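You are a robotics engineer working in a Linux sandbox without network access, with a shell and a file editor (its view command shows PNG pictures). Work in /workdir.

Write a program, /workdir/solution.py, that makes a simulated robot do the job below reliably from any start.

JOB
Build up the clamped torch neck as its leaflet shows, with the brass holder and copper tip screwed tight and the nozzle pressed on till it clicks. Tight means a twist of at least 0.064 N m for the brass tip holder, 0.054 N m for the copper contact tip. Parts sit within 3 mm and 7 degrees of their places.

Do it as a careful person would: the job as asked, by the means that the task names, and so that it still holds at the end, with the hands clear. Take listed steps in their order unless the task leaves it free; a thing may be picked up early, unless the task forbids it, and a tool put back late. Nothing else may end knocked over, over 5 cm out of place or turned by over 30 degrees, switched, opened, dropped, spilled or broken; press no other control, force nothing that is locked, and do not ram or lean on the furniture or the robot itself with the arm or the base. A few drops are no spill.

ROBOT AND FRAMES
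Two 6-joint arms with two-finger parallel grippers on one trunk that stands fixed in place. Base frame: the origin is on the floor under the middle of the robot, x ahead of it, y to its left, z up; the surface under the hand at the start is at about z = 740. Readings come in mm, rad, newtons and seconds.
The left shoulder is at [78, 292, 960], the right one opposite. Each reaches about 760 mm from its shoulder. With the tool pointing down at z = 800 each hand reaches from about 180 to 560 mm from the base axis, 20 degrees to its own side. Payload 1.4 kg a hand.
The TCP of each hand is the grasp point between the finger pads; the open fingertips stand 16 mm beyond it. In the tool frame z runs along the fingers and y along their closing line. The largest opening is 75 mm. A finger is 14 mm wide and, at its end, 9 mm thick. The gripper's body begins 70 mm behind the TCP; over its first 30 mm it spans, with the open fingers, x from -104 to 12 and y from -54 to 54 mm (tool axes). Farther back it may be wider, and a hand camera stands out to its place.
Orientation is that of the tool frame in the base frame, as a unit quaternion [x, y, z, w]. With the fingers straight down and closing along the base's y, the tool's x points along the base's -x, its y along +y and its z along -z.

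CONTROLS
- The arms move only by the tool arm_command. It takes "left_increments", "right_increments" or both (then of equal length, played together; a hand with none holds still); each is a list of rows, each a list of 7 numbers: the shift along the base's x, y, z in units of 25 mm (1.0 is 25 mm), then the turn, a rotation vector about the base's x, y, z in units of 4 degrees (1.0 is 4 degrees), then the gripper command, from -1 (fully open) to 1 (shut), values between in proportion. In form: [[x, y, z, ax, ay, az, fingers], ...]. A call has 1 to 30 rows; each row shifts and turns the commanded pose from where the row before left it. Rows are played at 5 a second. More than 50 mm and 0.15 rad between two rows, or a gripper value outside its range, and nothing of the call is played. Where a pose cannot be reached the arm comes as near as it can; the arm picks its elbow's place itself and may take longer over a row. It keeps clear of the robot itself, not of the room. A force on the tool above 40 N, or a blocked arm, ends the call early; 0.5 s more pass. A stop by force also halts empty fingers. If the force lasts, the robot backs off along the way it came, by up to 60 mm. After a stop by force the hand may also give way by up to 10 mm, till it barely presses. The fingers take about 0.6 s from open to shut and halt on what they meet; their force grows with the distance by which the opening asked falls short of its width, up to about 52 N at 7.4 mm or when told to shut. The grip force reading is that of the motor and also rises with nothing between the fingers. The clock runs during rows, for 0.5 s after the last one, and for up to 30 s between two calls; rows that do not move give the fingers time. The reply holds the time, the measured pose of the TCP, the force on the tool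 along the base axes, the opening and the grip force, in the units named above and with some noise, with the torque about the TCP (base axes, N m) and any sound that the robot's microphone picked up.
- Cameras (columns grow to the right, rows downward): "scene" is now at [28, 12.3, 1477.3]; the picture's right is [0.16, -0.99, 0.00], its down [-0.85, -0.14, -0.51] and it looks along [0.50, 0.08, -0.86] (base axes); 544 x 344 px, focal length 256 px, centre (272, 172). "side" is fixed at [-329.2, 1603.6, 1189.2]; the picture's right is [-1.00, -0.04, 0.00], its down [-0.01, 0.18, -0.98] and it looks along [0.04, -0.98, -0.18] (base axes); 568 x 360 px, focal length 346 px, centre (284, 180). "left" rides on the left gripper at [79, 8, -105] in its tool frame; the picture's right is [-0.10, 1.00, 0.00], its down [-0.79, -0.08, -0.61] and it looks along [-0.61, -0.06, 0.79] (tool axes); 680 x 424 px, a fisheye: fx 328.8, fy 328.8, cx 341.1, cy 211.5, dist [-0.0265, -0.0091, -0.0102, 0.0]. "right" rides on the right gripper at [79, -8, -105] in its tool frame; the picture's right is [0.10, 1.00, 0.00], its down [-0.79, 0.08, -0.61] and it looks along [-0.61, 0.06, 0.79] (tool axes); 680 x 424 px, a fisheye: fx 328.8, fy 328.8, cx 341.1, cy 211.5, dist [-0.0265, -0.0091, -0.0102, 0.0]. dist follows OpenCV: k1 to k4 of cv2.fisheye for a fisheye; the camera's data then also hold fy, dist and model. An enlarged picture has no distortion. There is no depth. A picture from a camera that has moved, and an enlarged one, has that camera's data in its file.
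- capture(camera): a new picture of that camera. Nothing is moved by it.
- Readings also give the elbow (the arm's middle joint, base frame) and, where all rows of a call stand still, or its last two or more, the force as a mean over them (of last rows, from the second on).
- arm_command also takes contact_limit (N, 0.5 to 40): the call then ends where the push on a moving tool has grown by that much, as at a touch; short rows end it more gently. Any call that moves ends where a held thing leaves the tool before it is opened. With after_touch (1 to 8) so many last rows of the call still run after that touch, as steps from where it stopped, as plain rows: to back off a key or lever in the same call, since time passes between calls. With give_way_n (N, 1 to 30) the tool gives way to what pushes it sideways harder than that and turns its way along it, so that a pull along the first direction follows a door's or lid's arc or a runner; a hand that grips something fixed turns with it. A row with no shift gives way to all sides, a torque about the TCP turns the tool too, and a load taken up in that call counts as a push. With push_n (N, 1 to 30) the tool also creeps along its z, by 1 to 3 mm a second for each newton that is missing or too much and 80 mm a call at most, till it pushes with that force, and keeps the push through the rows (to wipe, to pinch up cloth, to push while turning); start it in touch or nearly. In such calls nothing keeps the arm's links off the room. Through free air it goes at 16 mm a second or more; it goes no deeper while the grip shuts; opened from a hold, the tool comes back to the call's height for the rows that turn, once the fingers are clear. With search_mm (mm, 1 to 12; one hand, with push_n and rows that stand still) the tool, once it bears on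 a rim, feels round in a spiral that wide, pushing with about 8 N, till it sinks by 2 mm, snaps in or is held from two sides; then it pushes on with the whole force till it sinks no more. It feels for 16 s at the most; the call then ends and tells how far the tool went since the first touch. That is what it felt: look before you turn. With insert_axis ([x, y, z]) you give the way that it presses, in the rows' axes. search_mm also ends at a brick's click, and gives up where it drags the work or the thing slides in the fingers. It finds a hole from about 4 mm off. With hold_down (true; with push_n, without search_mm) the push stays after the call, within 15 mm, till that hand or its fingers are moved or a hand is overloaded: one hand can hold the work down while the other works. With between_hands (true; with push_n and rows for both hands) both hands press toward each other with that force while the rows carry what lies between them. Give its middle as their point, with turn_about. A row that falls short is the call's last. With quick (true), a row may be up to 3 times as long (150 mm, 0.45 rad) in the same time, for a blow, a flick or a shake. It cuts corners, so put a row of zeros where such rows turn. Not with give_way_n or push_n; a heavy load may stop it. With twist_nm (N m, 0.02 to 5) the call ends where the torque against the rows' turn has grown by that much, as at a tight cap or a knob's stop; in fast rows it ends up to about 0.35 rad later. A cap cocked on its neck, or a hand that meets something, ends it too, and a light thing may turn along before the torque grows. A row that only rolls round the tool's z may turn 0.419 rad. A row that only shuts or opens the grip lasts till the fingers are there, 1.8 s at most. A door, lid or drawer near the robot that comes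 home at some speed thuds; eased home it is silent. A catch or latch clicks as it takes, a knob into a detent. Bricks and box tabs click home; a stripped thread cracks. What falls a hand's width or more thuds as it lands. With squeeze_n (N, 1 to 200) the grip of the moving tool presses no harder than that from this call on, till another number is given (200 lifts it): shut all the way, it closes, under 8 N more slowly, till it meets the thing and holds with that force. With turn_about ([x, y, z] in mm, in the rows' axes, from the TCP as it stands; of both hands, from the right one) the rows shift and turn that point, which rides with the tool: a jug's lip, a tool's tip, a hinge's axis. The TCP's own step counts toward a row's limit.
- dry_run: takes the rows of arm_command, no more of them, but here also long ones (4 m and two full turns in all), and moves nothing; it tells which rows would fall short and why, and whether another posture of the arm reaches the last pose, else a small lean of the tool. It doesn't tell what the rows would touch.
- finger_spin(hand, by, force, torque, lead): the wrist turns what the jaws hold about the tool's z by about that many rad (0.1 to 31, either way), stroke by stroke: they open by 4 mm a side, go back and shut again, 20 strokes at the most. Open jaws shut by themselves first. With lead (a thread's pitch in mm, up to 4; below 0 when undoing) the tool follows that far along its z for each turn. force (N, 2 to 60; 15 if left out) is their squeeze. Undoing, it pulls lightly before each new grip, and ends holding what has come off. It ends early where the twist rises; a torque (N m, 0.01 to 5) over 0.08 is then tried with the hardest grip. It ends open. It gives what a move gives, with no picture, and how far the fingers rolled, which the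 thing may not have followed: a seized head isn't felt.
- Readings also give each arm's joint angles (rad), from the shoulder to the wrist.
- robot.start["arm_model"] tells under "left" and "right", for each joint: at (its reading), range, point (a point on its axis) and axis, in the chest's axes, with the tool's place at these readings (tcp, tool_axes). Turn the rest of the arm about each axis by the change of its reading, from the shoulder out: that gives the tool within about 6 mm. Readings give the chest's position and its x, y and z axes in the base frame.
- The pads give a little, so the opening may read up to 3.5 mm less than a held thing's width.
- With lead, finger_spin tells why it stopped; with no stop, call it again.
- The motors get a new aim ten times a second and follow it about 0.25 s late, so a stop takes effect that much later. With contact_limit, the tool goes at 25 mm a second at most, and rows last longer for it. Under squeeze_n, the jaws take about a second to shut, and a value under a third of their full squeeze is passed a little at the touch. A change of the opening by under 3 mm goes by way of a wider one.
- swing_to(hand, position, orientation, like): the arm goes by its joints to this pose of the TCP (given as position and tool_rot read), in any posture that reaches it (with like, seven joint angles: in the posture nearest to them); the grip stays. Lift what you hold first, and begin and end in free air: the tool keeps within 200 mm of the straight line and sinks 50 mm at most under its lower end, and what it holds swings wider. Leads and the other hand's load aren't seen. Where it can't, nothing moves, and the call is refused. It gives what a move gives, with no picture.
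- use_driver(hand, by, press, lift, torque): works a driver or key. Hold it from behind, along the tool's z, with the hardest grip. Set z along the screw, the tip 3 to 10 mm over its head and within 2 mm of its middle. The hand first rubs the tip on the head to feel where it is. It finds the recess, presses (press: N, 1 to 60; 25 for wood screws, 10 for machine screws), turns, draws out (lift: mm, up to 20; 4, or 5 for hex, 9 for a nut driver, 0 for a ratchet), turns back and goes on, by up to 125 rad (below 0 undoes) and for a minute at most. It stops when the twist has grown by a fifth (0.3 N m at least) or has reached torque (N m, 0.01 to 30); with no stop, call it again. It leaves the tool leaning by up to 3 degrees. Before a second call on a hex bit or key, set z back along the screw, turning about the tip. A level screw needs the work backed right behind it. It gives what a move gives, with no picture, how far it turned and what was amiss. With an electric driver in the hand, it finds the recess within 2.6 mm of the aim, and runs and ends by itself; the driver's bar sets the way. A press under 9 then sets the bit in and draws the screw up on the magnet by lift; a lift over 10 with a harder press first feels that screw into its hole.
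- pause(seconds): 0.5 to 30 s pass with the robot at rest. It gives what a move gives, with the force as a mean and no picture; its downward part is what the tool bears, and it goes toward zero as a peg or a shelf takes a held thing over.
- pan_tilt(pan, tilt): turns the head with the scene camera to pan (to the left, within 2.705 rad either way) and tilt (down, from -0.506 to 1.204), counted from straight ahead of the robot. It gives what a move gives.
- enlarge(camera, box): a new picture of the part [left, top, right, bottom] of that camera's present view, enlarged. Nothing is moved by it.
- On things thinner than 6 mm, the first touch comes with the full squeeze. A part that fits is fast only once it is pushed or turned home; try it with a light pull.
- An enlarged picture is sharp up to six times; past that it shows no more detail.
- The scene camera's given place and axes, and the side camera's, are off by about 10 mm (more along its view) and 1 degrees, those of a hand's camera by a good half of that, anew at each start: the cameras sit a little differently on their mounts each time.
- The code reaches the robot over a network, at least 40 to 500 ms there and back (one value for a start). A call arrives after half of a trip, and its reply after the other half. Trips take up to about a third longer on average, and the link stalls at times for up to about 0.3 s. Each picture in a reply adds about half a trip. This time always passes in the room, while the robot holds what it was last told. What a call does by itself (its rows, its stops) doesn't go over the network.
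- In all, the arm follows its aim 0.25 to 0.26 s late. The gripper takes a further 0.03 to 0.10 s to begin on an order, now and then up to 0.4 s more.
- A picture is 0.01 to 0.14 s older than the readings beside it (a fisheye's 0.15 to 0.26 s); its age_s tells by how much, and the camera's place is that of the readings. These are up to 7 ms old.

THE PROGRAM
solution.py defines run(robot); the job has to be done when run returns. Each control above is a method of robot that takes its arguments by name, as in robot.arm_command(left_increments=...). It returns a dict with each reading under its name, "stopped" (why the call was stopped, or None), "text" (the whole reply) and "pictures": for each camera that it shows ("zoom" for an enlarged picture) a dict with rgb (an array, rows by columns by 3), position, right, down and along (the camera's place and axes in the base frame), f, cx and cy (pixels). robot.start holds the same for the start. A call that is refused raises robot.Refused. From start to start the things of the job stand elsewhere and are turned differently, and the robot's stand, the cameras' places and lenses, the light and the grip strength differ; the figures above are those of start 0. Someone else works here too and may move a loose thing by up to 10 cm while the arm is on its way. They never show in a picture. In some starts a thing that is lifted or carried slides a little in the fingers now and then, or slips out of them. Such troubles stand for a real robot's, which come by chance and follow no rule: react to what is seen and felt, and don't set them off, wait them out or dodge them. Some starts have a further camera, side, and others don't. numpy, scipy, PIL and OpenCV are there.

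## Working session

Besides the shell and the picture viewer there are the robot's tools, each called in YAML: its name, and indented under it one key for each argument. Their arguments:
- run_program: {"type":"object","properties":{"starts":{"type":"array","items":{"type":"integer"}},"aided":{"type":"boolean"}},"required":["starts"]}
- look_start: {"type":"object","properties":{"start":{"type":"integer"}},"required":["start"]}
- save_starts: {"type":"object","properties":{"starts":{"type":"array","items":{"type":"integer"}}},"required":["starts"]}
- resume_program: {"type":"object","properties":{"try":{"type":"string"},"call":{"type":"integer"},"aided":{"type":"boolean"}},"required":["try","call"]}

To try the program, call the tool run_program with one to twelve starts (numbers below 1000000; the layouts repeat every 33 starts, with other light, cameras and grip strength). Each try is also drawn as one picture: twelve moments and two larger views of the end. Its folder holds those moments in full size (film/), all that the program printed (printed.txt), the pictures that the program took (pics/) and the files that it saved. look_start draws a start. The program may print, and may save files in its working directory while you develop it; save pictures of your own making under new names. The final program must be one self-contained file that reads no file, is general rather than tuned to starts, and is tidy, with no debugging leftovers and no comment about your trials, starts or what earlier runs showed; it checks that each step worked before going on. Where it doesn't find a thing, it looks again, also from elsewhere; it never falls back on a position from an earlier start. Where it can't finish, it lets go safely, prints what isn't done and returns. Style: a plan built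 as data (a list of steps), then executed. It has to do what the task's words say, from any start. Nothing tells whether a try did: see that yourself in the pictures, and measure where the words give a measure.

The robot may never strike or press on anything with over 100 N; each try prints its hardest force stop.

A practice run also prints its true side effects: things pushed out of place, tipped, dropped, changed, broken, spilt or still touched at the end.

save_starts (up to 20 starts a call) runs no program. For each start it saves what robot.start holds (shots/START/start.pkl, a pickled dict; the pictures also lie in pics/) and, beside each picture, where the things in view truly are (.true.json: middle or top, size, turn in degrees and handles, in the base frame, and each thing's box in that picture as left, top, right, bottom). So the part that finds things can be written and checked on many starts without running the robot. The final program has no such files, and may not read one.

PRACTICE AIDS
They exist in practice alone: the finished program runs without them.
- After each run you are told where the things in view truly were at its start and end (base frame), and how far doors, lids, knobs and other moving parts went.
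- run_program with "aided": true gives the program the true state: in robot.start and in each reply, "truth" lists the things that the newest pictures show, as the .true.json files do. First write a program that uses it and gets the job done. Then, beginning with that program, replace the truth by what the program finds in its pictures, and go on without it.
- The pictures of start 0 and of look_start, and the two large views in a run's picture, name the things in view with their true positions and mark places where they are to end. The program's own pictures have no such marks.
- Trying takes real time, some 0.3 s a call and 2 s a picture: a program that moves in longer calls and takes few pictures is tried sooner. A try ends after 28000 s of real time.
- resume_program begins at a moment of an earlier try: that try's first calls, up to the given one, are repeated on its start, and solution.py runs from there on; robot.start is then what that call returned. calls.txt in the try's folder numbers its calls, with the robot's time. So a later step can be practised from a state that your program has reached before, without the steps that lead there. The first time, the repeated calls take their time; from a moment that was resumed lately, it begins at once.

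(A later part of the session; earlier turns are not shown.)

```bash
cd /workdir && cat src/f_arm.py src/g_calibrate.py
```

```text
# ---------------------------------------------------------------- one arm with its hand and camera

RAISED = np.array([0.0, 0.0, 0.9, 1.5, 1.57, 0.0])
WIDE_OPEN, FULL_SQUEEZE = 75.0, 60.0
CROWDED = 12.0      # how much of its margins an arm may use up


def quaternion_matrix(quaternion):
    x, y, z, w = unit(quaternion)
    cross = np.array([[0, -z, y], [z, 0, -x], [-y, x, 0]])
    return np.eye(3) + 2 * w * cross + 2 * cross @ cross


class Link:
    """The robot's controls, keeping the newest readings and the sounds heard."""

    def __init__(self, robot):
        self.robot, self.readings, self.heard = robot, dict(robot.start), ""

    def call(self, control, **arguments):
        try:
            reply = getattr(self.robot, control)(**arguments)
        except self.robot.Refused as refusal:
            raise Trouble(f"{control} was refused: {refusal}") from None
        self.readings.update(reply)
        self.heard += "".join(line for line in reply["text"].splitlines() if line.startswith("heard"))
        return reply


class Arm:
    """Moves the point between the fingers to true poses, and takes pictures whose true poses are known."""

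    def __init__(self, link, side, bench):
        self.link, self.side, self.bench, self.chain = link, side, bench, Chain(side)
        self.lens = link.readings["pictures"][side]
        self.mount = inverse(self.motor_pose) @ camera_pose(self.lens)
        self.fingers = frame()          # the fingers' true frame in the tool frame, as the camera sees them
        self.slack = 0.0                # which side of its play the shoulder is on, -1 to 1
        self.shift = np.zeros(3)        # what the last look added to the learnt link errors
        self.asked = self.motor_pose    # where the motors come to rest under the last command, if nothing hinders them
        self.opening = WIDE_OPEN        # the opening asked for
        self.sightings, self.uncertainty, self.calibrated = [], None, False
        self.load, self.hold = None, None   # the part in the hand and its pose in the fingers' frame
        self.steady, self.random = False, np.random.default_rng(0)

    def read(self, name):
        return np.array(self.link.readings[f"{self.side}_{name}"], float)

    @property
    def q(self):
        return np.delete(self.read("joint angles"), 2)

    @property
    def gap(self):
        return float(self.read("finger_gap"))

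    @property
    def motor_pose(self):
        return frame(self.read("position"), quaternion_matrix(self.read("tool_rot")))

    @property
    def correction(self):
        return frame(self.shift) @ self.chain.correction(self.q, self.slack)

    @property
    def pose(self):
        return self.correction @ self.motor_pose @ self.fingers

    @property
    def camera(self):
        return self.correction @ self.motor_pose @ self.mount

    @property
    def aim(self):
        """The true pose that the hand is meant to have."""
        return self.correction @ self.asked @ self.fingers

    def solve(self, pose, slack=0.0, rounds=4):
        return self.chain.solve(frame(-self.shift) @ pose @ inverse(self.fingers), slack, rounds)

    def reach(self, *poses):
        return min(headroom(self.solve(pose, rounds=1)[0]) for pose in poses)

    def outward(self, point):
        return heading(point - self.chain.shoulder)

    def spheres(self, q, carried):
        """Spheres that fill the forearm at these joint angles, and where those that ride on the hand are then."""
        frames = self.chain.frames(q, self.chain.errors)
        return (np.c_[np.linspace(frames[2][:3, 3], frames[3][:3, 3], 5), np.full(5, 50)],
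                placed(carried, frame(self.shift) @ frames[6] @ self.fingers))

    def crowding(self, pose):
        """By how much the arm, with its hand at a pose, is too near the back row or its forearm too near anything."""
        forearm, hand = self.spheres(self.solve(pose, rounds=1)[0], hand_spheres(30, self.chain.sign))
        return max(self.bench.intrusion(np.vstack([forearm, hand])), 20 - self.bench.clearance(forearm))

    # -- moving

    def rows(self, aims):
        steps = [difference(b, a) for a, b in zip([self.asked] + aims, aims)]
        grip = float(np.clip(1 - 2 * self.opening / WIDE_OPEN, -1, 1))
        return [[*map(float, step[:3] / 25), *map(float, step[3:] / (4 * DEG)), grip] for step in steps]

    def play(self, aims, trim=0.0, **options):
        """Sends the motors through these poses, a row each; trim is how much of the final miss to make up for."""
        rows, shoulder = self.rows(aims), [self.q[0]] + [self.chain.joints(aim)[0] for aim in aims[:-1]]
        self.steady = False
        for first in range(0, len(rows), 30):
            reply = self.link.call("arm_command", **{f"{self.side}_increments": rows[first:first + 30]}, **options)
            if reply["stopped"] or "out of reach" in reply["text"]:
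                self.asked = self.motor_pose
                raise Trouble(f"the {self.side} arm stopped short: {reply['stopped'] or 'out of reach'}")
        for turn in np.diff(shoulder + [self.q[0]]):
            self.slack = float(np.clip(self.slack + turn / SHOULDER_PLAY, -1, 1))
        self.asked = nudged(aims[-1], trim * difference(self.motor_pose, aims[-1]))

    def rehearse(self, aims):
        """What the robot says to these motor poses, without moving."""
        rows = self.rows(aims[::-1][::-(-len(aims) // 30)][::-1])
        return self.link.call("dry_run", **{f"{self.side}_increments": rows})["text"]

    def aims(self, poses):
        """The motor poses that take the hand through these true poses."""
        aims, slack, shoulder = [], self.slack, self.q[0]
        for pose in poses:
            turn = self.solve(pose, slack)[0][0] - shoulder
            slack, shoulder = float(np.clip(slack + turn / SHOULDER_PLAY, -1, 1)), shoulder + turn
            aims.append(self.solve(pose, slack)[1])
        return aims

    def straight(self, goal, step):
        start = self.aim
        way = difference(goal, start)
        count = int(max(np.linalg.norm(way[:3]) / step, np.linalg.norm(way[3:]) / 0.1)) + 1
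        return [nudged(start, way * k / count) for k in range(1, count + 1)]

    def follow(self, poses, trim=0.0):
        self.play(self.aims(poses), trim)

    def line(self, goal, step=12.0, trim=0.0):
        self.follow(self.straight(goal, step), trim)

    def settle(self, goal, step, tolerance=0.9):
        """Goes to a pose and nudges the hand till the readings put it there, or till it bears on something."""
        free, before = self.read("force")[2], np.inf
        for _ in range(4):
            self.line(goal, step, trim=0.5)
            miss = difference(self.pose, goal)[:3]
            if miss[2] > max(0.5, 0.75 * before) and self.read("force")[2] > free + 5:
                return self.line(raised(goal, miss[2]), step)
            if np.linalg.norm(miss) < tolerance:
                return
            before = miss[2]

    def touch_down(self, pose, depth, press):
        """Lowers the hand, to at most depth below a pose, till something bears it, and stays press mm below there."""
        for height in np.arange(self.aim[2, 3] - pose[2, 3] - 1.5, -depth, -1.5):
            self.line(raised(pose, height), 1.5)
            if self.pose[2, 3] - self.aim[2, 3] > 3:
                break
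        self.line(raised(pose, self.pose[2, 3] - pose[2, 3] - press), 1.5)

    def withdraw(self, goal):
        """Backs away to a pose; if the arm cannot get there, it lifts the hand in any way that it can."""
        ways = [self.aims(self.straight(pose, 6)) for pose in (goal, raised(self.aim, 40)) if self.reach(pose) > 0]
        ways += [[self.chain.frames(self.q - lift * np.eye(6)[joint])[6] for lift in np.linspace(0.01, 0.1, 9)]
                 for joint in (1, 2)]
        for aims in ways:
            if "fall short" not in self.rehearse(aims):
                return self.play(aims, trim=0.5)

    def push(self, pose, force):
        """Aims the soft joints past a pose by just so much that the hand, held there, pushes with this force."""
        q = self.solve(pose)[0]
        self.play([self.chain.frames(q + self.chain.give(q, force))[6]] * 2)

    def open(self, opening):
        self.opening, self.load = min(opening, WIDE_OPEN), None
        self.play([self.asked] * 2)

    def shut(self, squeeze):
        self.opening = 0.0
        self.play([self.asked] * 3, squeeze_n=squeeze)

    def holds(self, part):
        least, most = part.span(self.hold if self.load is part else frame())
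        return least - 4.5 < self.gap < most + 1.5

    def joint_path(self, corners):
        path = []
        for a, b in zip([self.q] + corners, corners):
            way = b - a
            turn = abs(way[[0, 4, 5]]).sum() + abs(way[1:4].sum())
            count = int(max(abs(way).max() / 0.09, abs(way[:3]).sum() / 0.065, turn / 0.135)) + 1
            path += [a + way * k / count for k in range(1, count + 1)]
        return path

    def risk(self, path, margin):
        """How much closer than its ends allow, or than the margin, a path brings forearm, hand and load to things."""
        carried = hand_spheres(max(self.gap, self.opening), self.chain.sign)
        if self.load is not None:
            carried = np.vstack([carried, placed(self.load.spheres(), self.hold)])
        room, depth = [], []
        for q in [self.q] + path:
            body = np.vstack(self.spheres(q, carried))
            room.append(self.bench.clearance(body))
            depth.append(self.bench.intrusion(body))
        rank = np.arange(len(room))
        wanted = np.minimum(margin, np.minimum(room[0] + 2 * rank, room[-1] + 2 * rank[::-1]))
        return max((wanted - room).max(), max(depth) - max(depth[0], depth[-1]))

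    def ways(self, end):
        """Ways to six joint angles, as lists of corners, the plainest first."""
        ends, ways = (self.q, end), [[end]]
        detours = [[q - lift * np.array([0, 1, 0, -0.6, 0, 0]) for q in ends] for lift in (0.12, 0.25, 0.45)]
        detours += [[self.chain.joints(raised(backed(self.chain.frames(q)[6], back), up)) for q in ends]
                    for back, up in ((0, 50), (50, 0), (0, 110), (50, 80), (0, 180))]
        for first, last in detours:
            ways += [[first, end], [last, end], [first, last, end]]
        scatter = [0, -0.2, 0, 0, 0, 0], [0, 0.2, 0.2, 0.25, 0.15, 0.2]
        ways += [[q + self.random.normal(*scatter) for q in ends] + [end] for _ in range(30)]
        furthest_back = min(-0.35, self.q[1], end[1])
        return [way for way in ways if all(headroom(q) >= 0 and q[1] >= furthest_back for q in way)]

    def travel(self, goal, margin=24.0):
        """Goes to a pose, or to six joint angles, by a way that is clear of everything known and of the robot."""
        end = self.solve(goal)[0] if np.ndim(goal) == 2 else goal
        for share in (1.0, 0.55):
            for path in map(self.joint_path, self.ways(end)):
                if self.risk(path, margin * share) < 1.0:
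                    aims = [self.chain.frames(q)[6] for q in path]
                    verdict = self.rehearse(aims)
                    if "fall short" not in verdict:
                        self.play(aims, trim=0.5)
                        return
                    if "no clear posture" in verdict:
                        raise NoWay(f"the {self.side} arm would meet the robot's body")
        raise NoWay(f"there is no clear way for the {self.side} arm")

    def rise(self):
        """From where it starts, lifts the arm out of the head's view; it never swings outwards past straight ahead."""
        q = self.q
        corners = [np.r_[q[0], min(q[1], 0.1), 1.55, RAISED[3:5], q[5]], np.r_[q[0], RAISED[1:5], q[5]],
                   np.r_[min(q[0], 0), RAISED[1:]]]
        self.play([self.chain.frames(q)[6] for q in self.joint_path(corners)])

    def rest(self):
        if abs(self.q - RAISED)[1:].max() > 0.1:
            self.travel(RAISED)

    # -- looking

    def look(self, points, margin, neck=True):
        """An enlarged picture round these points, with the fingers and the known things as blockers."""
        if not self.steady:
            self.link.call("pause", seconds=0.5)
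        self.steady, camera = True, self.camera
        local = carry(inverse(camera), points)
        aside = np.linalg.norm(local[:, :2], axis=1, keepdims=True)
        angle = np.minimum(np.arctan2(aside, local[:, 2:]), 1.3)
        bent = angle * (1 + sum(k * angle ** (2 * n + 2) for n, k in enumerate(self.lens["dist"])))
        pixels = [self.lens["cx"], self.lens["cy"]] + self.lens["f"] * bent * local[:, :2] / aside
        size = np.array(self.lens["rgb"].shape[1::-1])
        pad = margin * self.lens["f"] / np.linalg.norm(local.mean(0))
        side = np.minimum(np.maximum(np.ptp(pixels, axis=0) + 2 * pad, size / 6), size)
        corner = np.clip((pixels.min(0) + pixels.max(0) - side) / 2, 0, size - side)
        box = [int(n) for n in (*corner, *(corner + side))]
        picture = self.link.call("enlarge", camera=self.side, box=box)["pictures"]["zoom"]
        held = [] if self.load is None else [(self.load.shape, self.pose @ self.hold)]
        return View(picture, camera, self.bench.scenery(neck) + [(Fingers(self.gap), self.pose)] + held)

    def find_fingers(self):
        """Measures where the fingertips are from the camera; gives whether they were seen."""
        view = self.look(carry(self.pose, [[0, s * (self.gap / 2 + 8), z] for s in (1, -1) for z in (16, -25)]), 14)
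        view.blockers = []
        fit = locate(view, Fingers(self.gap), self.pose, spread(6, 0.3), 14)
        if fit.score > 0.6:
            self.fingers = self.fingers @ inverse(self.pose) @ fit.pose
        return fit.score > 0.6

    def learn(self, view, fit):
        """Takes in a sighting of the neck and solves for the link errors anew."""
        noise = np.linalg.inv(fit.information + np.linalg.inv(spread(50, 30))) + spread(0.45, 0.18)
        on_tool = self.mount @ inverse(view.pose) @ fit.pose
        self.sightings.append((self.q - [SHOULDER_PLAY * self.slack, 0, 0, 0, 0, 0], on_tool, np.linalg.inv(noise)))
        chain, stiffness = self.chain, np.diag(self.chain.doubt.ravel() ** -2.0)
        for attempt in range(4):
            normal, pull = stiffness.copy(), -stiffness @ chain.errors.ravel()
            for q, seen_on_tool, weight in self.sightings:
                seen = chain.frames(q, chain.errors)[6] @ seen_on_tool
                miss, slopes = difference(self.bench.neck, seen), chain.slopes(q, seen[:3, 3])
                weight = weight / (1 + (miss @ weight @ miss / 15 if attempt > 1 else 0))
                normal, pull = normal + slopes.T @ weight @ slopes, pull + slopes.T @ weight @ miss
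            chain.errors = chain.errors + np.linalg.solve(normal, pull).reshape(7, 6)
        self.uncertainty = np.linalg.inv(normal)
        self.shift = self.shift + self.bench.top - (self.correction @ self.motor_pose @ on_tool)[:3, 3]


# ---------------------------------------------------------------- what a hand's camera measures

SEEN = 0.58     # the share of a shape's edges that must show


def facing(point, yaw, lean, back):
    """A hand pose whose camera sees the point between the fingertips, this far beyond them."""
    R = leaning(yaw, lean)
    return frame(point - back * R @ unit([-79, 0, 105]), R)


def sight_neck(arm, with_plate=False):
    """Looks at the neck and learns from it; gives whether it was seen."""
    bench, doubt = arm.bench, spread(30, 4)
    if arm.sightings:
        slopes = arm.chain.slopes(arm.q, bench.top)
        doubt = 4 * slopes @ arm.uncertainty @ slopes.T + spread(1.2, 0.4)
    radius, arm.shift = min(60.0, 3 + 1.5 * np.sqrt(np.diag(doubt)[:3].max())), np.zeros(3)
    close, bare = arm.look(carry(bench.neck, [[0, 0, 8], [0, 0, -38]]), radius + 14, neck=False), bench.stack(shown=1)
    fit = locate(close, bench.stack() if radius > 10 else bare, bench.neck, doubt, radius)
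    if radius > 10:
        fit = Fit([(close, bare)], bench.neck, doubt, fit.pose)
    if fit.score < SEEN:
        return False
    if with_plate:
        wide = arm.look(carry(fit.pose, Plate.CENTRE + [[0, 95, 0], [0, -95, 0]]), 50, neck=False)
        top = fit.pose[:3, 3]
        turns = [turned(fit.pose, angle * DEG, top) for angle in range(-8, 9, 2)]
        starts = [frame(top, swing(moved[:3, :3] @ Plate.CENTRE, carry(moved, Plate.CENTRE) - top) @ moved[:3, :3])
                  for _, moved in candidates(wide, PLATE, turns, 14)[:3]]
        both = [Fit([(close, bare), (wide, PLATE)], bench.neck, doubt, start) for start in starts]
        fit = max([fit] + both, key=lambda found: (found is not fit and found.score > 0.7) + found.score)
    arm.learn(close, fit)
    return True


def face(arm, point, turn, lean, back, margin=24.0):
    """Brings the hand to where its camera sees a point, or further back if need be; gives whether it could."""
    spheres = hand_spheres(arm.opening, arm.chain.sign)
    for more in (0, 25, 50, 90, 140, 200):
        pose = facing(point, arm.outward(point) + turn * DEG, lean * DEG, back + more)
        if arm.reach(pose) > 0.08 and arm.bench.clearance(placed(spheres, pose)) > 25 and arm.crowding(pose) < CROWDED:
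            with suppress(NoWay):
                arm.travel(pose, margin)
                return True
    return False


def calibrate(arm):
    """Learns an arm's errors from looks at the neck, first from afar and then from the postures of the work."""
    top, fingers_seen, arm.opening = arm.bench.top, False, 40.0
    for look in ((0, 15, 130), (35, 10, 110), (-35, 10, 110), (0, 30, 80), (20, 25, 170), (-20, 25, 170)):
        if len(arm.sightings) < 4 and face(arm, top, *look, 24 if arm.sightings else 60):
            sight_neck(arm, with_plate=True)
    if len(arm.sightings) < 2:
        raise Trouble(f"the {arm.side} hand's camera does not find the neck")
    for look in ((30, 40, 30), (-30, 40, 30), (-55, 55, 30), (0, 50, 30), (55, 55, 30)):
        if face(arm, top + 45 * UP, *look):
            sight_neck(arm)
            fingers_seen = fingers_seen or arm.find_fingers()
    if not fingers_seen:
        raise Trouble(f"the {arm.side} hand's camera does not find its own fingers")
    arm.calibrated = True


def see_part(arm, part, pose, radius, tilt=1.2):
    """Fits a part that is within radius of a pose; if it looks odd, it may also be well tilted from there."""
    view = arm.look(part.ends(pose), radius + part.radius + 3)
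    yaw = tilt if abs(pose[2, 2]) > 0.97 and part.shape is not HOLDER else 10
    fit = locate(view, part.shape, pose, spread(0.5 * radius, [tilt, tilt, yaw]), radius, part.spins())
    if fit.score < 0.75:
        tilts = [rotation(10 * DEG * axis) @ R for axis in circle(1, 0, 1)[2][::4] for R in part.spins()]
        other = locate(view, part.shape, pose, spread(radius, 10), radius + 4, tilts + part.spins())
        fit = other if other.score > fit.score + 0.1 else fit
    return fit


def see_tumbled(arm, part, radius):
    """Fits a part that may rest in any attitude."""
    middle, reach = part.middle(part.pose), radius + part.length / 2
    view = arm.look(middle[None], reach + part.radius + 3)
    fits = [locate(view, part.shape, frame(middle), spread(radius, doubt), reach, part.attitudes(tilt))
            for tilt, doubt in ((0, [1.2, 1.2, 10]), (90, [3, 3, 10]), (40, 12))]
    return max(fits, key=lambda found: found.score)


def see_hold(arm):
    """Measures how the held part lies between the fingers; gives whether it was seen."""
    fit = see_part(arm, arm.load, arm.pose @ arm.hold, 3, 2.5)
    for slid in np.arange(0, arm.load.length / 2 + 5, 20):
        if fit.score < 0.7:
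            other = see_part(arm, arm.load, raised(arm.pose @ arm.hold, -slid), 12, 8)
            fit = other if other.score > fit.score + 0.1 or fit.score < SEEN else fit
    if fit.score >= SEEN:
        arm.hold = inverse(arm.pose) @ fit.pose
    return fit.score >= SEEN


def measure_hold(arm):
    if not arm.holds(arm.load):
        raise Trouble(f"the {arm.load.name} is not between the fingers")
    if not see_hold(arm):
        raise Trouble(f"the {arm.load.name} cannot be made out between the fingers")


def sight_loose(arm, part, radius):
    """Looks at a loose part and lines the hand's frame up with it."""
    leaning_over = 0.1 < abs(part.pose[2, 2]) < 0.97
    fit = see_part(arm, part, part.pose, radius, 5 if leaning_over else 1.2)
    if fit.score < 0.7 and not part.end_known:
        fit = max(fit, see_tumbled(arm, part, radius), key=lambda found: found.score - 0.12 * (found is not fit))
    if fit.score < SEEN + 0.1 * (abs(fit.pose[:3, 2] @ part.pose[:3, 2]) < 0.85):
        part.lose()
        raise Trouble(f"the {part.name} is not where it was")
    middle, R = part.middle(part.pose), part.level(fit.pose[:3, :3])
    if middle[2] < TABLE + 70:
        middle[2] = arm.bench.floor(middle, R) + part.depth(R)
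    arm.shift = arm.shift + middle - part.middle(fit.pose)
    part.pose = part.about(middle, R)


def seek_on_neck(arm, part):
    """Looks whether a lost part has stayed on the neck, in its place or caught on top."""
    for turn in (0, 35):
        if face(arm, arm.bench.top + (part.mouth + 5) * UP, turn, 40, 90):
            sight_neck(arm)
            fits = [see_part(arm, part, frame(arm.bench.top + height * UP), 9) for height in (part.loose, part.mouth)]
            fit = max(fits, key=lambda found: found.score)
            if fit.score > 0.7:
                part.pose, part.mounted = fit.pose, in_place(part, fit.pose, arm.bench.top)
                return True
    return False


def in_place(part, pose, top):
    offset = pose[:3, 3] - top
    return np.hypot(*offset[:2]) < 3 and offset[2] < part.loose + 4 and tilt_of(pose) < 10 * DEG


def centred(part, pose, eye, top):
    """The pose upright on the neck's axis that lies on the same line of sight."""
    sight = part.middle(pose) - eye
    height = eye[2] + sight[2] * ((top - eye)[:2] @ sight[:2]) / (sight[:2] @ sight[:2])
    return spun(heading(pose[:3, 0]), [*top[:2], height - part.length / 2])


def sight_mounted(arm, part):
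    """Looks at a part on the neck, from other sides too if need be; gives the height of its foot over the neck."""
    for turn in (None, 0, 35, -35):
        if turn is not None:
            arm.withdraw(backed(arm.aim, 25))
            face(arm, part.middle(part.pose), turn, 40, 70)
        if sight_neck(arm):
            fit = see_part(arm, part, part.pose, 4)
            if fit.score > SEEN and in_place(part, fit.pose, arm.bench.top):
                part.pose = centred(part, fit.pose, arm.camera[:3, 3], arm.bench.top)
                return part.pose[2, 3] - arm.bench.top[2]
    part.pose, part.mounted = None, False
    raise Trouble(f"the {part.name} is not on the neck")
```

```bash
cd /workdir && cat src/h_survey.py src/i_finder.py src/j_grasp.py
```

```text
# ---------------------------------------------------------------- the head camera

class Head:
    """Takes sharp pictures of the bench, pieced together from enlargements."""
    TILE = np.array([91, 57])

    def __init__(self, link):
        self.link, self.error = link, frame()

    def glance(self, point=None):
        """A wide picture, after turning to the point if one is given."""
        if point is not None:
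            sight = point - self.link.readings["chest position"] - 515 * UP
            self.link.call("pan_tilt", pan=float(heading(sight)),
                           tilt=float(min(np.arctan2(-sight[2], np.hypot(*sight[:2])), 1.2)))
        picture = self.link.call("capture", camera="scene")["pictures"]["scene"]
        self.wide = View(picture, self.error @ camera_pose(picture))
        return self.wide

    def study(self, points):
        """A sharp picture that covers the space between these points."""
        size = np.array(self.wide.rgb.shape[1::-1])
        hull = cv2.convexHull(np.clip(self.wide.project(points), 0, size - 1).astype(np.float32))
        low, extent = hull.min((0, 1)), np.ptp(hull, axis=(0, 1))
        counts = np.ceil(extent / (self.TILE - 1)).astype(int)
        low = np.clip(low + (extent - counts * (self.TILE - 1)) / 2, 0, size - self.TILE).astype(int)
        zoom = size[0] / self.TILE[0]
        centre = (self.wide.centre + 0.5 - low) * zoom
        rgb = np.zeros((*(counts * (self.TILE - 1) * zoom).astype(int)[::-1], 3), np.uint8)
        for cell in np.ndindex(*counts):
            corner = np.minimum(low + cell * (self.TILE - 1), size - self.TILE)
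            square = (corner + self.TILE * [[0, 0], [1, 0], [1, 1], [0, 1]]).astype(np.float32)
            if cv2.intersectConvexConvex(hull, square)[0] > 0:
                tile = self.link.call("enlarge", camera="scene",
                                      box=[int(n) for n in (*corner, *(corner + self.TILE))])["pictures"]["zoom"]
                scale = self.wide.f * zoom / tile["f"]
                shift = centre - 0.5 - scale * (np.array([tile["cx"], tile["cy"]]) - 0.5)
                cv2.warpAffine(np.asarray(tile["rgb"]), np.c_[scale * np.eye(2), shift], rgb.shape[1::-1], rgb,
                               cv2.INTER_CUBIC, cv2.BORDER_TRANSPARENT)
        return View({"rgb": rgb, "f": self.wide.f * zoom, "cx": centre[0], "cy": centre[1]}, self.wide.pose, shrink=2)


def top_view(view, place, half, step):
    """The picture laid flat on the x-y plane of a frame, and the point that each of its cells shows."""
    x, y = np.meshgrid(*(np.arange(-size, size + 1, step) for size in half), indexing="ij")
    points = carry(place, np.dstack([x, y, 0 * x]))
    ahead = (points - view.eye) @ view.pose[:3, 2] > 100
    pixels = np.where(ahead[..., None], view.project(points), -9).astype(np.float32)
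    blur = max(0.3, 0.4 * step * view.f / np.linalg.norm(place[:3, 3] - view.eye))
    flat = cv2.remap(cv2.GaussianBlur(view.rgb, (0, 0), blur), pixels, None, cv2.INTER_LINEAR)
    return flat.astype(np.float32), points


def best_slabs(level, points, half, step, yaws, count):
    """Where a rectangle is higher in a top view's level than all that lies round it; the best places first."""
    reach = int((max(half) + 25) * 1.1 / step)
    cells = np.dstack(np.meshgrid(*[np.arange(-reach, reach + 1) * step] * 2, indexing="ij"))
    level = cv2.copyMakeBorder(level, *[reach] * 4, cv2.BORDER_REPLICATE)
    matches = []
    for yaw in yaws:
        beyond = abs(cells @ rotation(yaw * UP)[:2, :2]) - half
        near, inside = (beyond.max(-1) > 4) & (beyond.max(-1) < 25), beyond.max(-1) < 0
        ends = near & (beyond[..., np.argmin(half)] < 0)
        means = [cv2.matchTemplate(level, (area / area.sum()).astype(np.float32), cv2.TM_CCORR)
                 for area in (inside, near & ~ends, ends)]
        matches.append(means[0] - 0.6 * means[1] - 0.4 * means[2])
    matches, found = np.array(matches), []
    for _ in range(count):
        turn, row, column = np.unravel_index(matches.argmax(), matches.shape)
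        found.append((points[row, column], yaws[turn]))
        matches[:, np.linalg.norm(points - points[row, column], axis=-1) < 60] = -np.inf
    return found


def clamp_guesses(view):
    """Poses that the neck may have, from dark slabs on a light ground in a wide picture."""
    flat, points = top_view(view, frame([500, 0, TABLE + 5]), (400, 800), 5)
    level = flat.mean(-1)
    darkness = -np.minimum(level / np.percentile(level, 80), 1.0)
    slabs = best_slabs(darkness, points, Plate.HALF, 5, np.arange(-90, 91, 7.5) * DEG, 4)
    return [frame(point, rotation(yaw * UP)) @ frame(-Plate.CENTRE - 5 * UP) for point, yaw in slabs]


def fit_clamp(view, guess):
    """Fits the clamp's foot and the neck together."""
    foot = carry(guess, Plate.CENTRE)
    turns = [turned(guess, angle * DEG, foot) for angle in range(-12, 13, 2)]
    doubt = spread(25, [1.5, 1.5, 3])
    start = Fit([(view, PLATE)], candidates(view, PLATE, turns, 30)[0][1], doubt).pose
    top = locate(view, NECK, start, spread(8, 1.5), 9).pose
    start = frame(top[:3, 3], swing(carry(start, Plate.CENTRE) - start[:3, 3], carry(start, Plate.CENTRE) - top[:3, 3])
                  @ start[:3, :3])
    return Fit([(view, PLATE), (view, NECK)], frame(start[:3, 3], rotation(heading(start[:3, 0]) * UP)), doubt, start)


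def levelling(view, neck):
    """What corrects a camera's pose so that the neck, as it sees it, stands upright on the table."""
    R = swing(neck[:3, 2], UP)
    error = frame(view.eye - R @ view.eye, R)
    return raised(error, TABLE + NECK_HEIGHT - (error @ neck)[2, 3])


def find_board(view, neck):
    """The pose of the blue peg board, with x towards the end of the thin peg; None if it does not show."""
    flat, points = top_view(view, neck @ frame([-140, -30, BOARD.length - NECK_HEIGHT]), (180, 300), 3)
    blue = np.clip(3 * np.log((flat[..., 2] + 10) / (flat[..., 0] + 10)) - 0.6, 0, 1)
    (point, yaw), = best_slabs(blue, points, (28, 160), 3, np.arange(-45, 46, 2.5) * DEG, 1)
    guess = frame(point - BOARD.length * UP, rotation((yaw - np.pi / 2) * UP) @ neck[:3, :3])
    doubt = spread([5, 5, 0.2], [0.1, 0.1, 2])
    fit = Fit([(view, BOARD)], guess, doubt, candidates(view, BOARD, [guess], 8)[0][1])
    if fit.score < 0.55:
        return None
    hole, peg = (top_view(view, fit.pose @ frame([x, 0, BOARD.length]), (2, 2), 1)[0].mean() for x in (-60, 60))
    return fit.pose if hole < peg else turned(fit.pose, np.pi, fit.pose[:3, 3])


# ---------------------------------------------------------------- finding loose parts in a picture

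def distinct(poses, count):
    """The first few poses that differ from one another."""
    kept, alike = [], np.repeat([1.5, 4 * DEG], 3)
    for pose in poses:
        if len(kept) < count and all((abs(difference(pose, other)) > alike).any() for other in kept):
            kept.append(pose)
    return kept


class Finder:
    """Searches one picture for parts that rest on the bench."""

    def __init__(self, view, bench, cell, height_doubt):
        self.view, self.bench, self.cell, self.height_doubt = view, bench, cell, height_doubt
        colour = np.log(view.small + 4)
        tints = colour[..., :2] - colour[..., 1:]
        plain = (np.linalg.norm(tints, axis=-1) < 0.25) & (view.small.mean(-1) > np.percentile(view.small, 80) * 0.6)
        self.tints = tints - (np.median(tints[plain], 0) if plain.any() else 0)
        self.brightness = view.small.max(-1) / np.percentile(view.small, 80)
        self.field, self.alike = view.field, None

    def likeness(self, points):
        """How well the colour at each point is that of the part sought, 0 to 1."""
        cells = ((self.view.project(points)[None] + 0.5) / self.view.shrink - 0.5).astype(np.float32)
        return cv2.remap(self.alike, cells, None, cv2.INTER_LINEAR)[0]

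    def resting(self, part, pose):
        """The pose on the same line of sight at which the part touches what is under it."""
        eye, R = self.view.eye, pose[:3, :3]
        sight = part.middle(pose) - eye
        for floor in (TABLE + BOARD.length, TABLE + Plate.THICK, TABLE):
            middle = eye + sight * (floor + part.depth(R) - eye[2]) / sight[2]
            if self.bench.floor(middle, R) == floor:
                break
        return part.about(middle, R)

    def merit(self, part, fit):
        whole = len(self.view.outline(part.shape, fit.pose, whole=True, hidden=True)[0])
        colour = np.percentile(self.likeness(carry(fit.pose, part.skin(1.2))), 60)
        doubts = sum(np.linalg.norm(part.middle(fit.pose) - place) < 12 for place in part.letdowns)
        spheres = placed(part.spheres(), fit.pose)
        doubts += self.bench.intrusion(spheres) > 20
        doubts += 2 * (self.bench.distances(spheres[:, :3], [part.shape]).min() < -3)
        return fit.score * min(1.0, 1.6 * fit.count / whole) * min(1.0, 1.5 * colour) * 0.75 ** doubts

    def attend(self, part):
        """Keeps only those edges in the picture's edge field that lie by the part's colour and on no known thing."""
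        off = 0 * self.tints if part.tint is None else (self.tints - part.tint) / (0.14 + 0.3 * np.abs(part.tint))
        darkest = 0.35 if part.tint is None or max(part.tint) < 0.2 else 0.1
        lit = np.clip(6 * (self.brightness - darkest), 0, 1)
        self.alike = (lit * np.exp(-(off ** 2).sum(-1) / 2)).astype(np.float32)
        self.view.field = self.field * np.minimum(1, 1.5 * cv2.dilate(self.alike, np.ones((7, 7))))[..., None]
        self.view.blockers = self.bench.scenery()
        outlines = [carry(other.pose, np.vstack([other.skin(), other.skin(3) * [1, 1, 0] + other.length * UP]))
                    for other in self.bench.parts if other is not part and other.pose is not None]
        outlines += [carry(self.bench.neck, np.vstack([circle(r, 0, 5)[0] + end for end in (a, b)]))
                     for a, b, r in Plate.WITH_NECK]
        for points in outlines:
            cells = (self.view.project(points) / self.view.shrink).astype(np.int32)
            cv2.fillConvexPoly(self.view.field, cv2.convexHull(cells), (0, 0))

    def find(self, part, places):
        """The best (merit, pose) of the part within half a cell of any of these places."""
        self.attend(part)
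        steps = np.arange(-0.7, 0.71, 0.04) * self.cell
        cell = np.array([[x, y, 12] for x in steps for y in steps])
        places = [place for place in places if self.view.shows(self.view.project(place), -20)
                  and np.sort(self.likeness(place + cell))[-2] > 0.5]
        best = 0.0, None
        for tilts, doubt, weight in (((0,), spread([3, 3, self.height_doubt], [1, 1, 15]), 1.0),
                                     ((90,), spread([4, 4, self.height_doubt], [1.5, 1.5, 10]), 0.97),
                                     ((25, 45, 68), spread([4, 4, self.height_doubt + 2], 12), 0.83)):
            if best[0] > 0.85 * weight:
                break
            guesses = []
            for place in places:
                poses = [part.about(place + part.depth(R) * UP, R) for tilt in tilts for R in part.attitudes(tilt)]
                guesses += candidates(self.view, part.shape, poses, 0.75 * self.cell)[:3]
            guesses = [(match * (0.2 + self.likeness(carry(pose, part.skin(1.2))).mean()), self.resting(part, pose))
                       for match, pose in guesses]
            for pose in distinct([pose for _, pose in sorted(guesses, key=lambda guess: -guess[0])], 6):
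                fit = Fit([(self.view, part.shape)], pose, doubt, rounds=((5, 20), (3, 10), (2.5, 1)))
                best = max(best, (weight * self.merit(part, fit), fit.pose), key=lambda found: found[0])
        return best


# ---------------------------------------------------------------- choosing how to grip and where to set down

FINGERTIP = np.array([[7, 0, 16], [-5, 0, 16]])
SPARE_REACH = 0.06
CLOSE_LOOK = 14.0   # how far short of its grip the hand takes a last look
WORKING_LEANS = (45, 38, 30, 20, 52, 60, 68, 76)
BITES = (12, 8, 5.5, 4.2)
OTHER_LEANS = (10, 0, -15, -30, -45, -60, 90, 105, 120, 135)


@dataclass
class Grasp:
    """A hand's pose on a part that rests on the bench."""
    cost: float
    foot: np.ndarray
    hand: np.ndarray
    hover: np.ndarray
    opening: float


def grip(spin, lean, low, bite=12.0):
    """The fingers in a part's frame: low is their tips' height over its foot, bite their reach past its axis."""
    R = leaning(0, lean)
    tips = FINGERTIP @ R.T
    return spun(spin) @ frame([bite - tips[:, 0].max(), 0, low - tips[:, 2].min()], R)


def within_pads(x, z):
    """How far a point of the tool frame is inside the pads' outline."""
    return np.min([7 - x, 16 - z, 0.7 * (21 + x - z), z + 12], 0)


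def purchase(part, hand):
    """How many mm of a part's length lie well between the pads."""
    x, _, z = carry(inverse(hand), np.arange(*part.band)[:, None] * UP).T
    return np.clip(within_pads(x, z) / 2.5, 0, 1).sum()


def poised(hold, foot):
    """The hand pose that has its part's foot in this frame, the fingers leaning towards the frame's x."""
    hand = inverse(hold)
    return foot @ spun(np.pi / 2 - heading(hand[:3, 1])) @ hand


def stance(arm, part, hold):
    """The reach that an arm has to spare in putting a held part on, and the best frame for it on the neck's top."""
    bench, body, found = arm.bench, hand_spheres(30, arm.chain.sign)[FINGER_SPHERES:], []
    steepest = rotation([0, -max(key[2] for key in part.way) * DEG, 0])
    feet = [frame((bench.summit + 20) * UP), frame(part.mouth * UP, steepest), frame(part.loose * UP)]
    for turn in (0, 15, -15, 30, -30, 45, -45):
        base = spun(arm.outward(bench.top) + turn * DEG, bench.top)
        hands = [poised(hold, base @ foot) for foot in feet]
        room = min(bench.clearance(placed(body, hand)) for hand in hands)
        found.append((min(arm.reach(*hands), 0.25, (room - 6) / 50) - abs(turn) / 1500, base))
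    return max(found, key=lambda item: item[0])


def over_table(hand, spheres=hand_spheres(10, 0)):
    """Whether a hand points downwards and is wholly above the table."""
    return hand[2, 2] < -0.2 and (spheres[:, :3] @ hand[2, :3] - spheres[:, 3]).min() + hand[2, 3] > TABLE


def weigh(arm, part, foot, hand, cost=0.0):
    """The grasp with this hand pose on a resting part; None if the hand cannot see it, come in or lift it."""
    def room(gap, poses, ignore=()):
        spheres = hand_spheres(gap, arm.chain.sign)
        spheres[:, 3] += 0.05 * np.maximum(np.hypot(spheres[:, 0], spheres[:, 2] - 14) - 5, 0)
        return arm.bench.clearance(np.vstack([placed(spheres, pose) for pose in poses]), ignore)

    if not over_table(hand) or arm.reach(hand) < SPARE_REACH:
        return None
    least, most = part.span(inverse(hand) @ foot)
    if room(least, [raised(hand, lift) for lift in (0, 15, 35)], [part.shape]) < 0:
        return None
    hover = backed(hand, 30)
    while to_cylinder(carry(inverse(foot) @ hover, FINGERTIP), part.radius, 0, part.length).min() < 16:
        hover = backed(hover, 6)
    reach, found = arm.reach(hand, hover, raised(hand, 35)), []
    for opening in most + np.array([14, 10, 7]):
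        spare = room(opening, [raised(hand, 4), backed(hand, 10), backed(hand, 20), hover])
        if reach > SPARE_REACH and min(spare, room(opening, [hand])) >= 0:
            found.append(Grasp(cost + 20 * max(0, 0.3 - reach) + 3 * max(0, 4 - spare), foot, hand, hover, opening))
    if not found:
        return None
    grasp = min(found, key=lambda grasp: grasp.cost)
    hidden = max(arm.bench.hidden(part, foot, (pose @ arm.mount)[:3, 3]) for pose in (hover, backed(hand, CLOSE_LOOK)))
    crowding = max(arm.crowding(pose) for pose in (hand, hover, raised(hand, 35)))
    grasp.cost += 10 * hidden + crowding / 3
    return grasp if hidden < 0.6 and crowding < CROWDED else None


def side_grips(part, leans, bites=BITES, step=15):
    """Hand poses in a part's frame that span its width, with their costs; each lean is given with its own cost."""
    grips = []
    for lean, higher, bite in product(leans, (0, 1.2, 3, 7, 14, 28), bites):
        hand = grip(0, lean * DEG, part.low + higher, bite)
        length = purchase(part, hand)
        cost = leans[lean] + higher / 3 + (12 - bite) / 4 + max(0, 8 - length)
        for spin in np.arange(0, 360, step) * DEG if length > 3 else ():
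            off_flats = abs(wrapped(spin - 30 * DEG, 60 * DEG)) * (part.shape is HOLDER)
            grips.append((cost + 5 * off_flats, spun(spin) @ hand))
    return grips


def end_grips(part):
    """Hand poses in a part's frame that span its length, with their costs."""
    grips = []
    for x, z in product(np.arange(-8, 8, 1.8), (8, 11, 13.2, 14.6, 16, 17.5)):
        if within_pads(x, z) > max(-2, 4.5 - part.radius) and part.length < WIDE_OPEN - 14:
            for spin, way in product(range(0, 360, 15), (1, -1)):
                R = rotation(spin * DEG * UP) @ rotation([way * np.pi / 2, 0, 0])
                grips.append((6 - within_pads(x, z), frame(part.length / 2 * UP - R @ [x, 0, z], R)))
    return grips


def spare_grips(part):
    """Sets of grips that serve to take a part elsewhere, the firmest first."""
    leans = WORKING_LEANS + OTHER_LEANS
    yield [side_grips(part, {lean: 0}, bites) for lean in leans for bites in (BITES, BITES[-1:])]
    yield [end_grips(part)]
    for bite in (4.2, 3, 2):
        yield [side_grips(part, {lean: 0}, [bite], 5) for lean in leans]


def best_grasp(arm, part, pose, grips, near=None, either_end=True):
    """The cheapest grasp with any of these grips; the hand should be turned like near."""
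    feet, options, best = [pose] + (part.reversible and either_end) * [part.end_for_end(pose)], [], None
    for (cost, hand), foot in product(grips, feet):
        hand = foot @ hand
        if over_table(hand):
            cost += 0 if near is None else 4 * angle_between(hand, near)
            cost += sum(5 * np.exp(-(angle_between(hand, other) / 0.4) ** 2) for other in part.tried)
            options.append((cost, pose if part.end_known else foot, hand))
    for cost, foot, hand in sorted(options, key=lambda option: option[0]):
        if best is not None and cost >= best.cost:
            break
        grasp = weigh(arm, part, foot, hand, cost)
        if grasp is not None and (best is None or grasp.cost < best.cost):
            best = grasp
    return best


def working_leans(arm, part):
    """The leans of a grip with which an arm can put a part on the neck, and their costs."""
    spare = {lean: stance(arm, part, inverse(grip(0, lean * DEG, part.low)))[0] for lean in WORKING_LEANS}
    return {lean: abs(lean - 45) / 5 + 30 * max(0, 0.2 - reach) for lean, reach in spare.items() if reach > SPARE_REACH}


def free_spots(bench, part):
    """Open places on the table, well apart from one another; the roomiest first."""
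    spots = bench.spots(range(-220, -55, 10), range(-230, 190, 10))
    room = bench.distances(spots + 10 * UP, [part.shape])
    merit, found = np.minimum(room, 45) - 0.02 * np.linalg.norm(spots - bench.top, axis=1), []
    for k in np.argsort(-merit):
        if room[k] > part.radius + 18 and all(np.linalg.norm(spots[k] - spot) > 60 for spot in found):
            found.append(spots[k])
    return found


def resting_place(arm, part, hold, good=lambda foot: True):
    """The grasp with which a held part can be left at a good place on the table; standing, if that can be done."""
    spots = free_spots(arm.bench, part)
    attitudes = [np.eye(3)] + [lying(angle * DEG) for angle in range(0, 360, 45)] + part.reversible * [FINGERS_DOWN]
    for R, spot in product(attitudes, spots):
        foot = part.about(spot + part.depth(R) * UP, R)
        if arm.bench.clearance(placed(part.spheres(), raised(foot, 8)), [part.shape]) > 6:
            feet = [foot @ spun(spin * DEG) for spin in range(0, 360, 15)]
            found = [grasp for grasp in (weigh(arm, part, turn, turn @ inverse(hold)) for turn in feet) if grasp]
            if found and good(foot):
                return min(found, key=lambda grasp: grasp.cost)
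    return None


def plan_fetch(arms, part, choice, near=None):
    """Which arm of a choice takes a part, with which grasp, and where it has to change its grip, if it has to."""
    working = {arm: side_grips(part, working_leans(arm, part)) for arm in arms}

    def direct(arm, pose, near=None):
        return best_grasp(arm, part, pose, working[arm], near, either_end=not part.end_known)

    def cost(option):
        arm, grasp = option
        return grasp.cost + 5 * (not arm.calibrated) + 2 * arms.index(arm)

    options = [(arm, grasp) for arm in choice if (grasp := direct(arm, part.pose, near))]
    if options:
        return *min(options, key=cost), None
    for sets in spare_grips(part):
        options = [(arm, grasp) for arm, grips in product(choice, sets)
                   if (grasp := best_grasp(arm, part, part.pose, grips, near))]
        for arm, grasp in sorted(options, key=cost):
            place = resting_place(arm, part, inverse(grasp.hand) @ grasp.foot,
                                  lambda foot: any(direct(other, foot) for other in arms))
            if place is not None:
                return arm, grasp, place
    part.lose()
    raise Trouble(f"no grip has been found for the {part.name}")
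```

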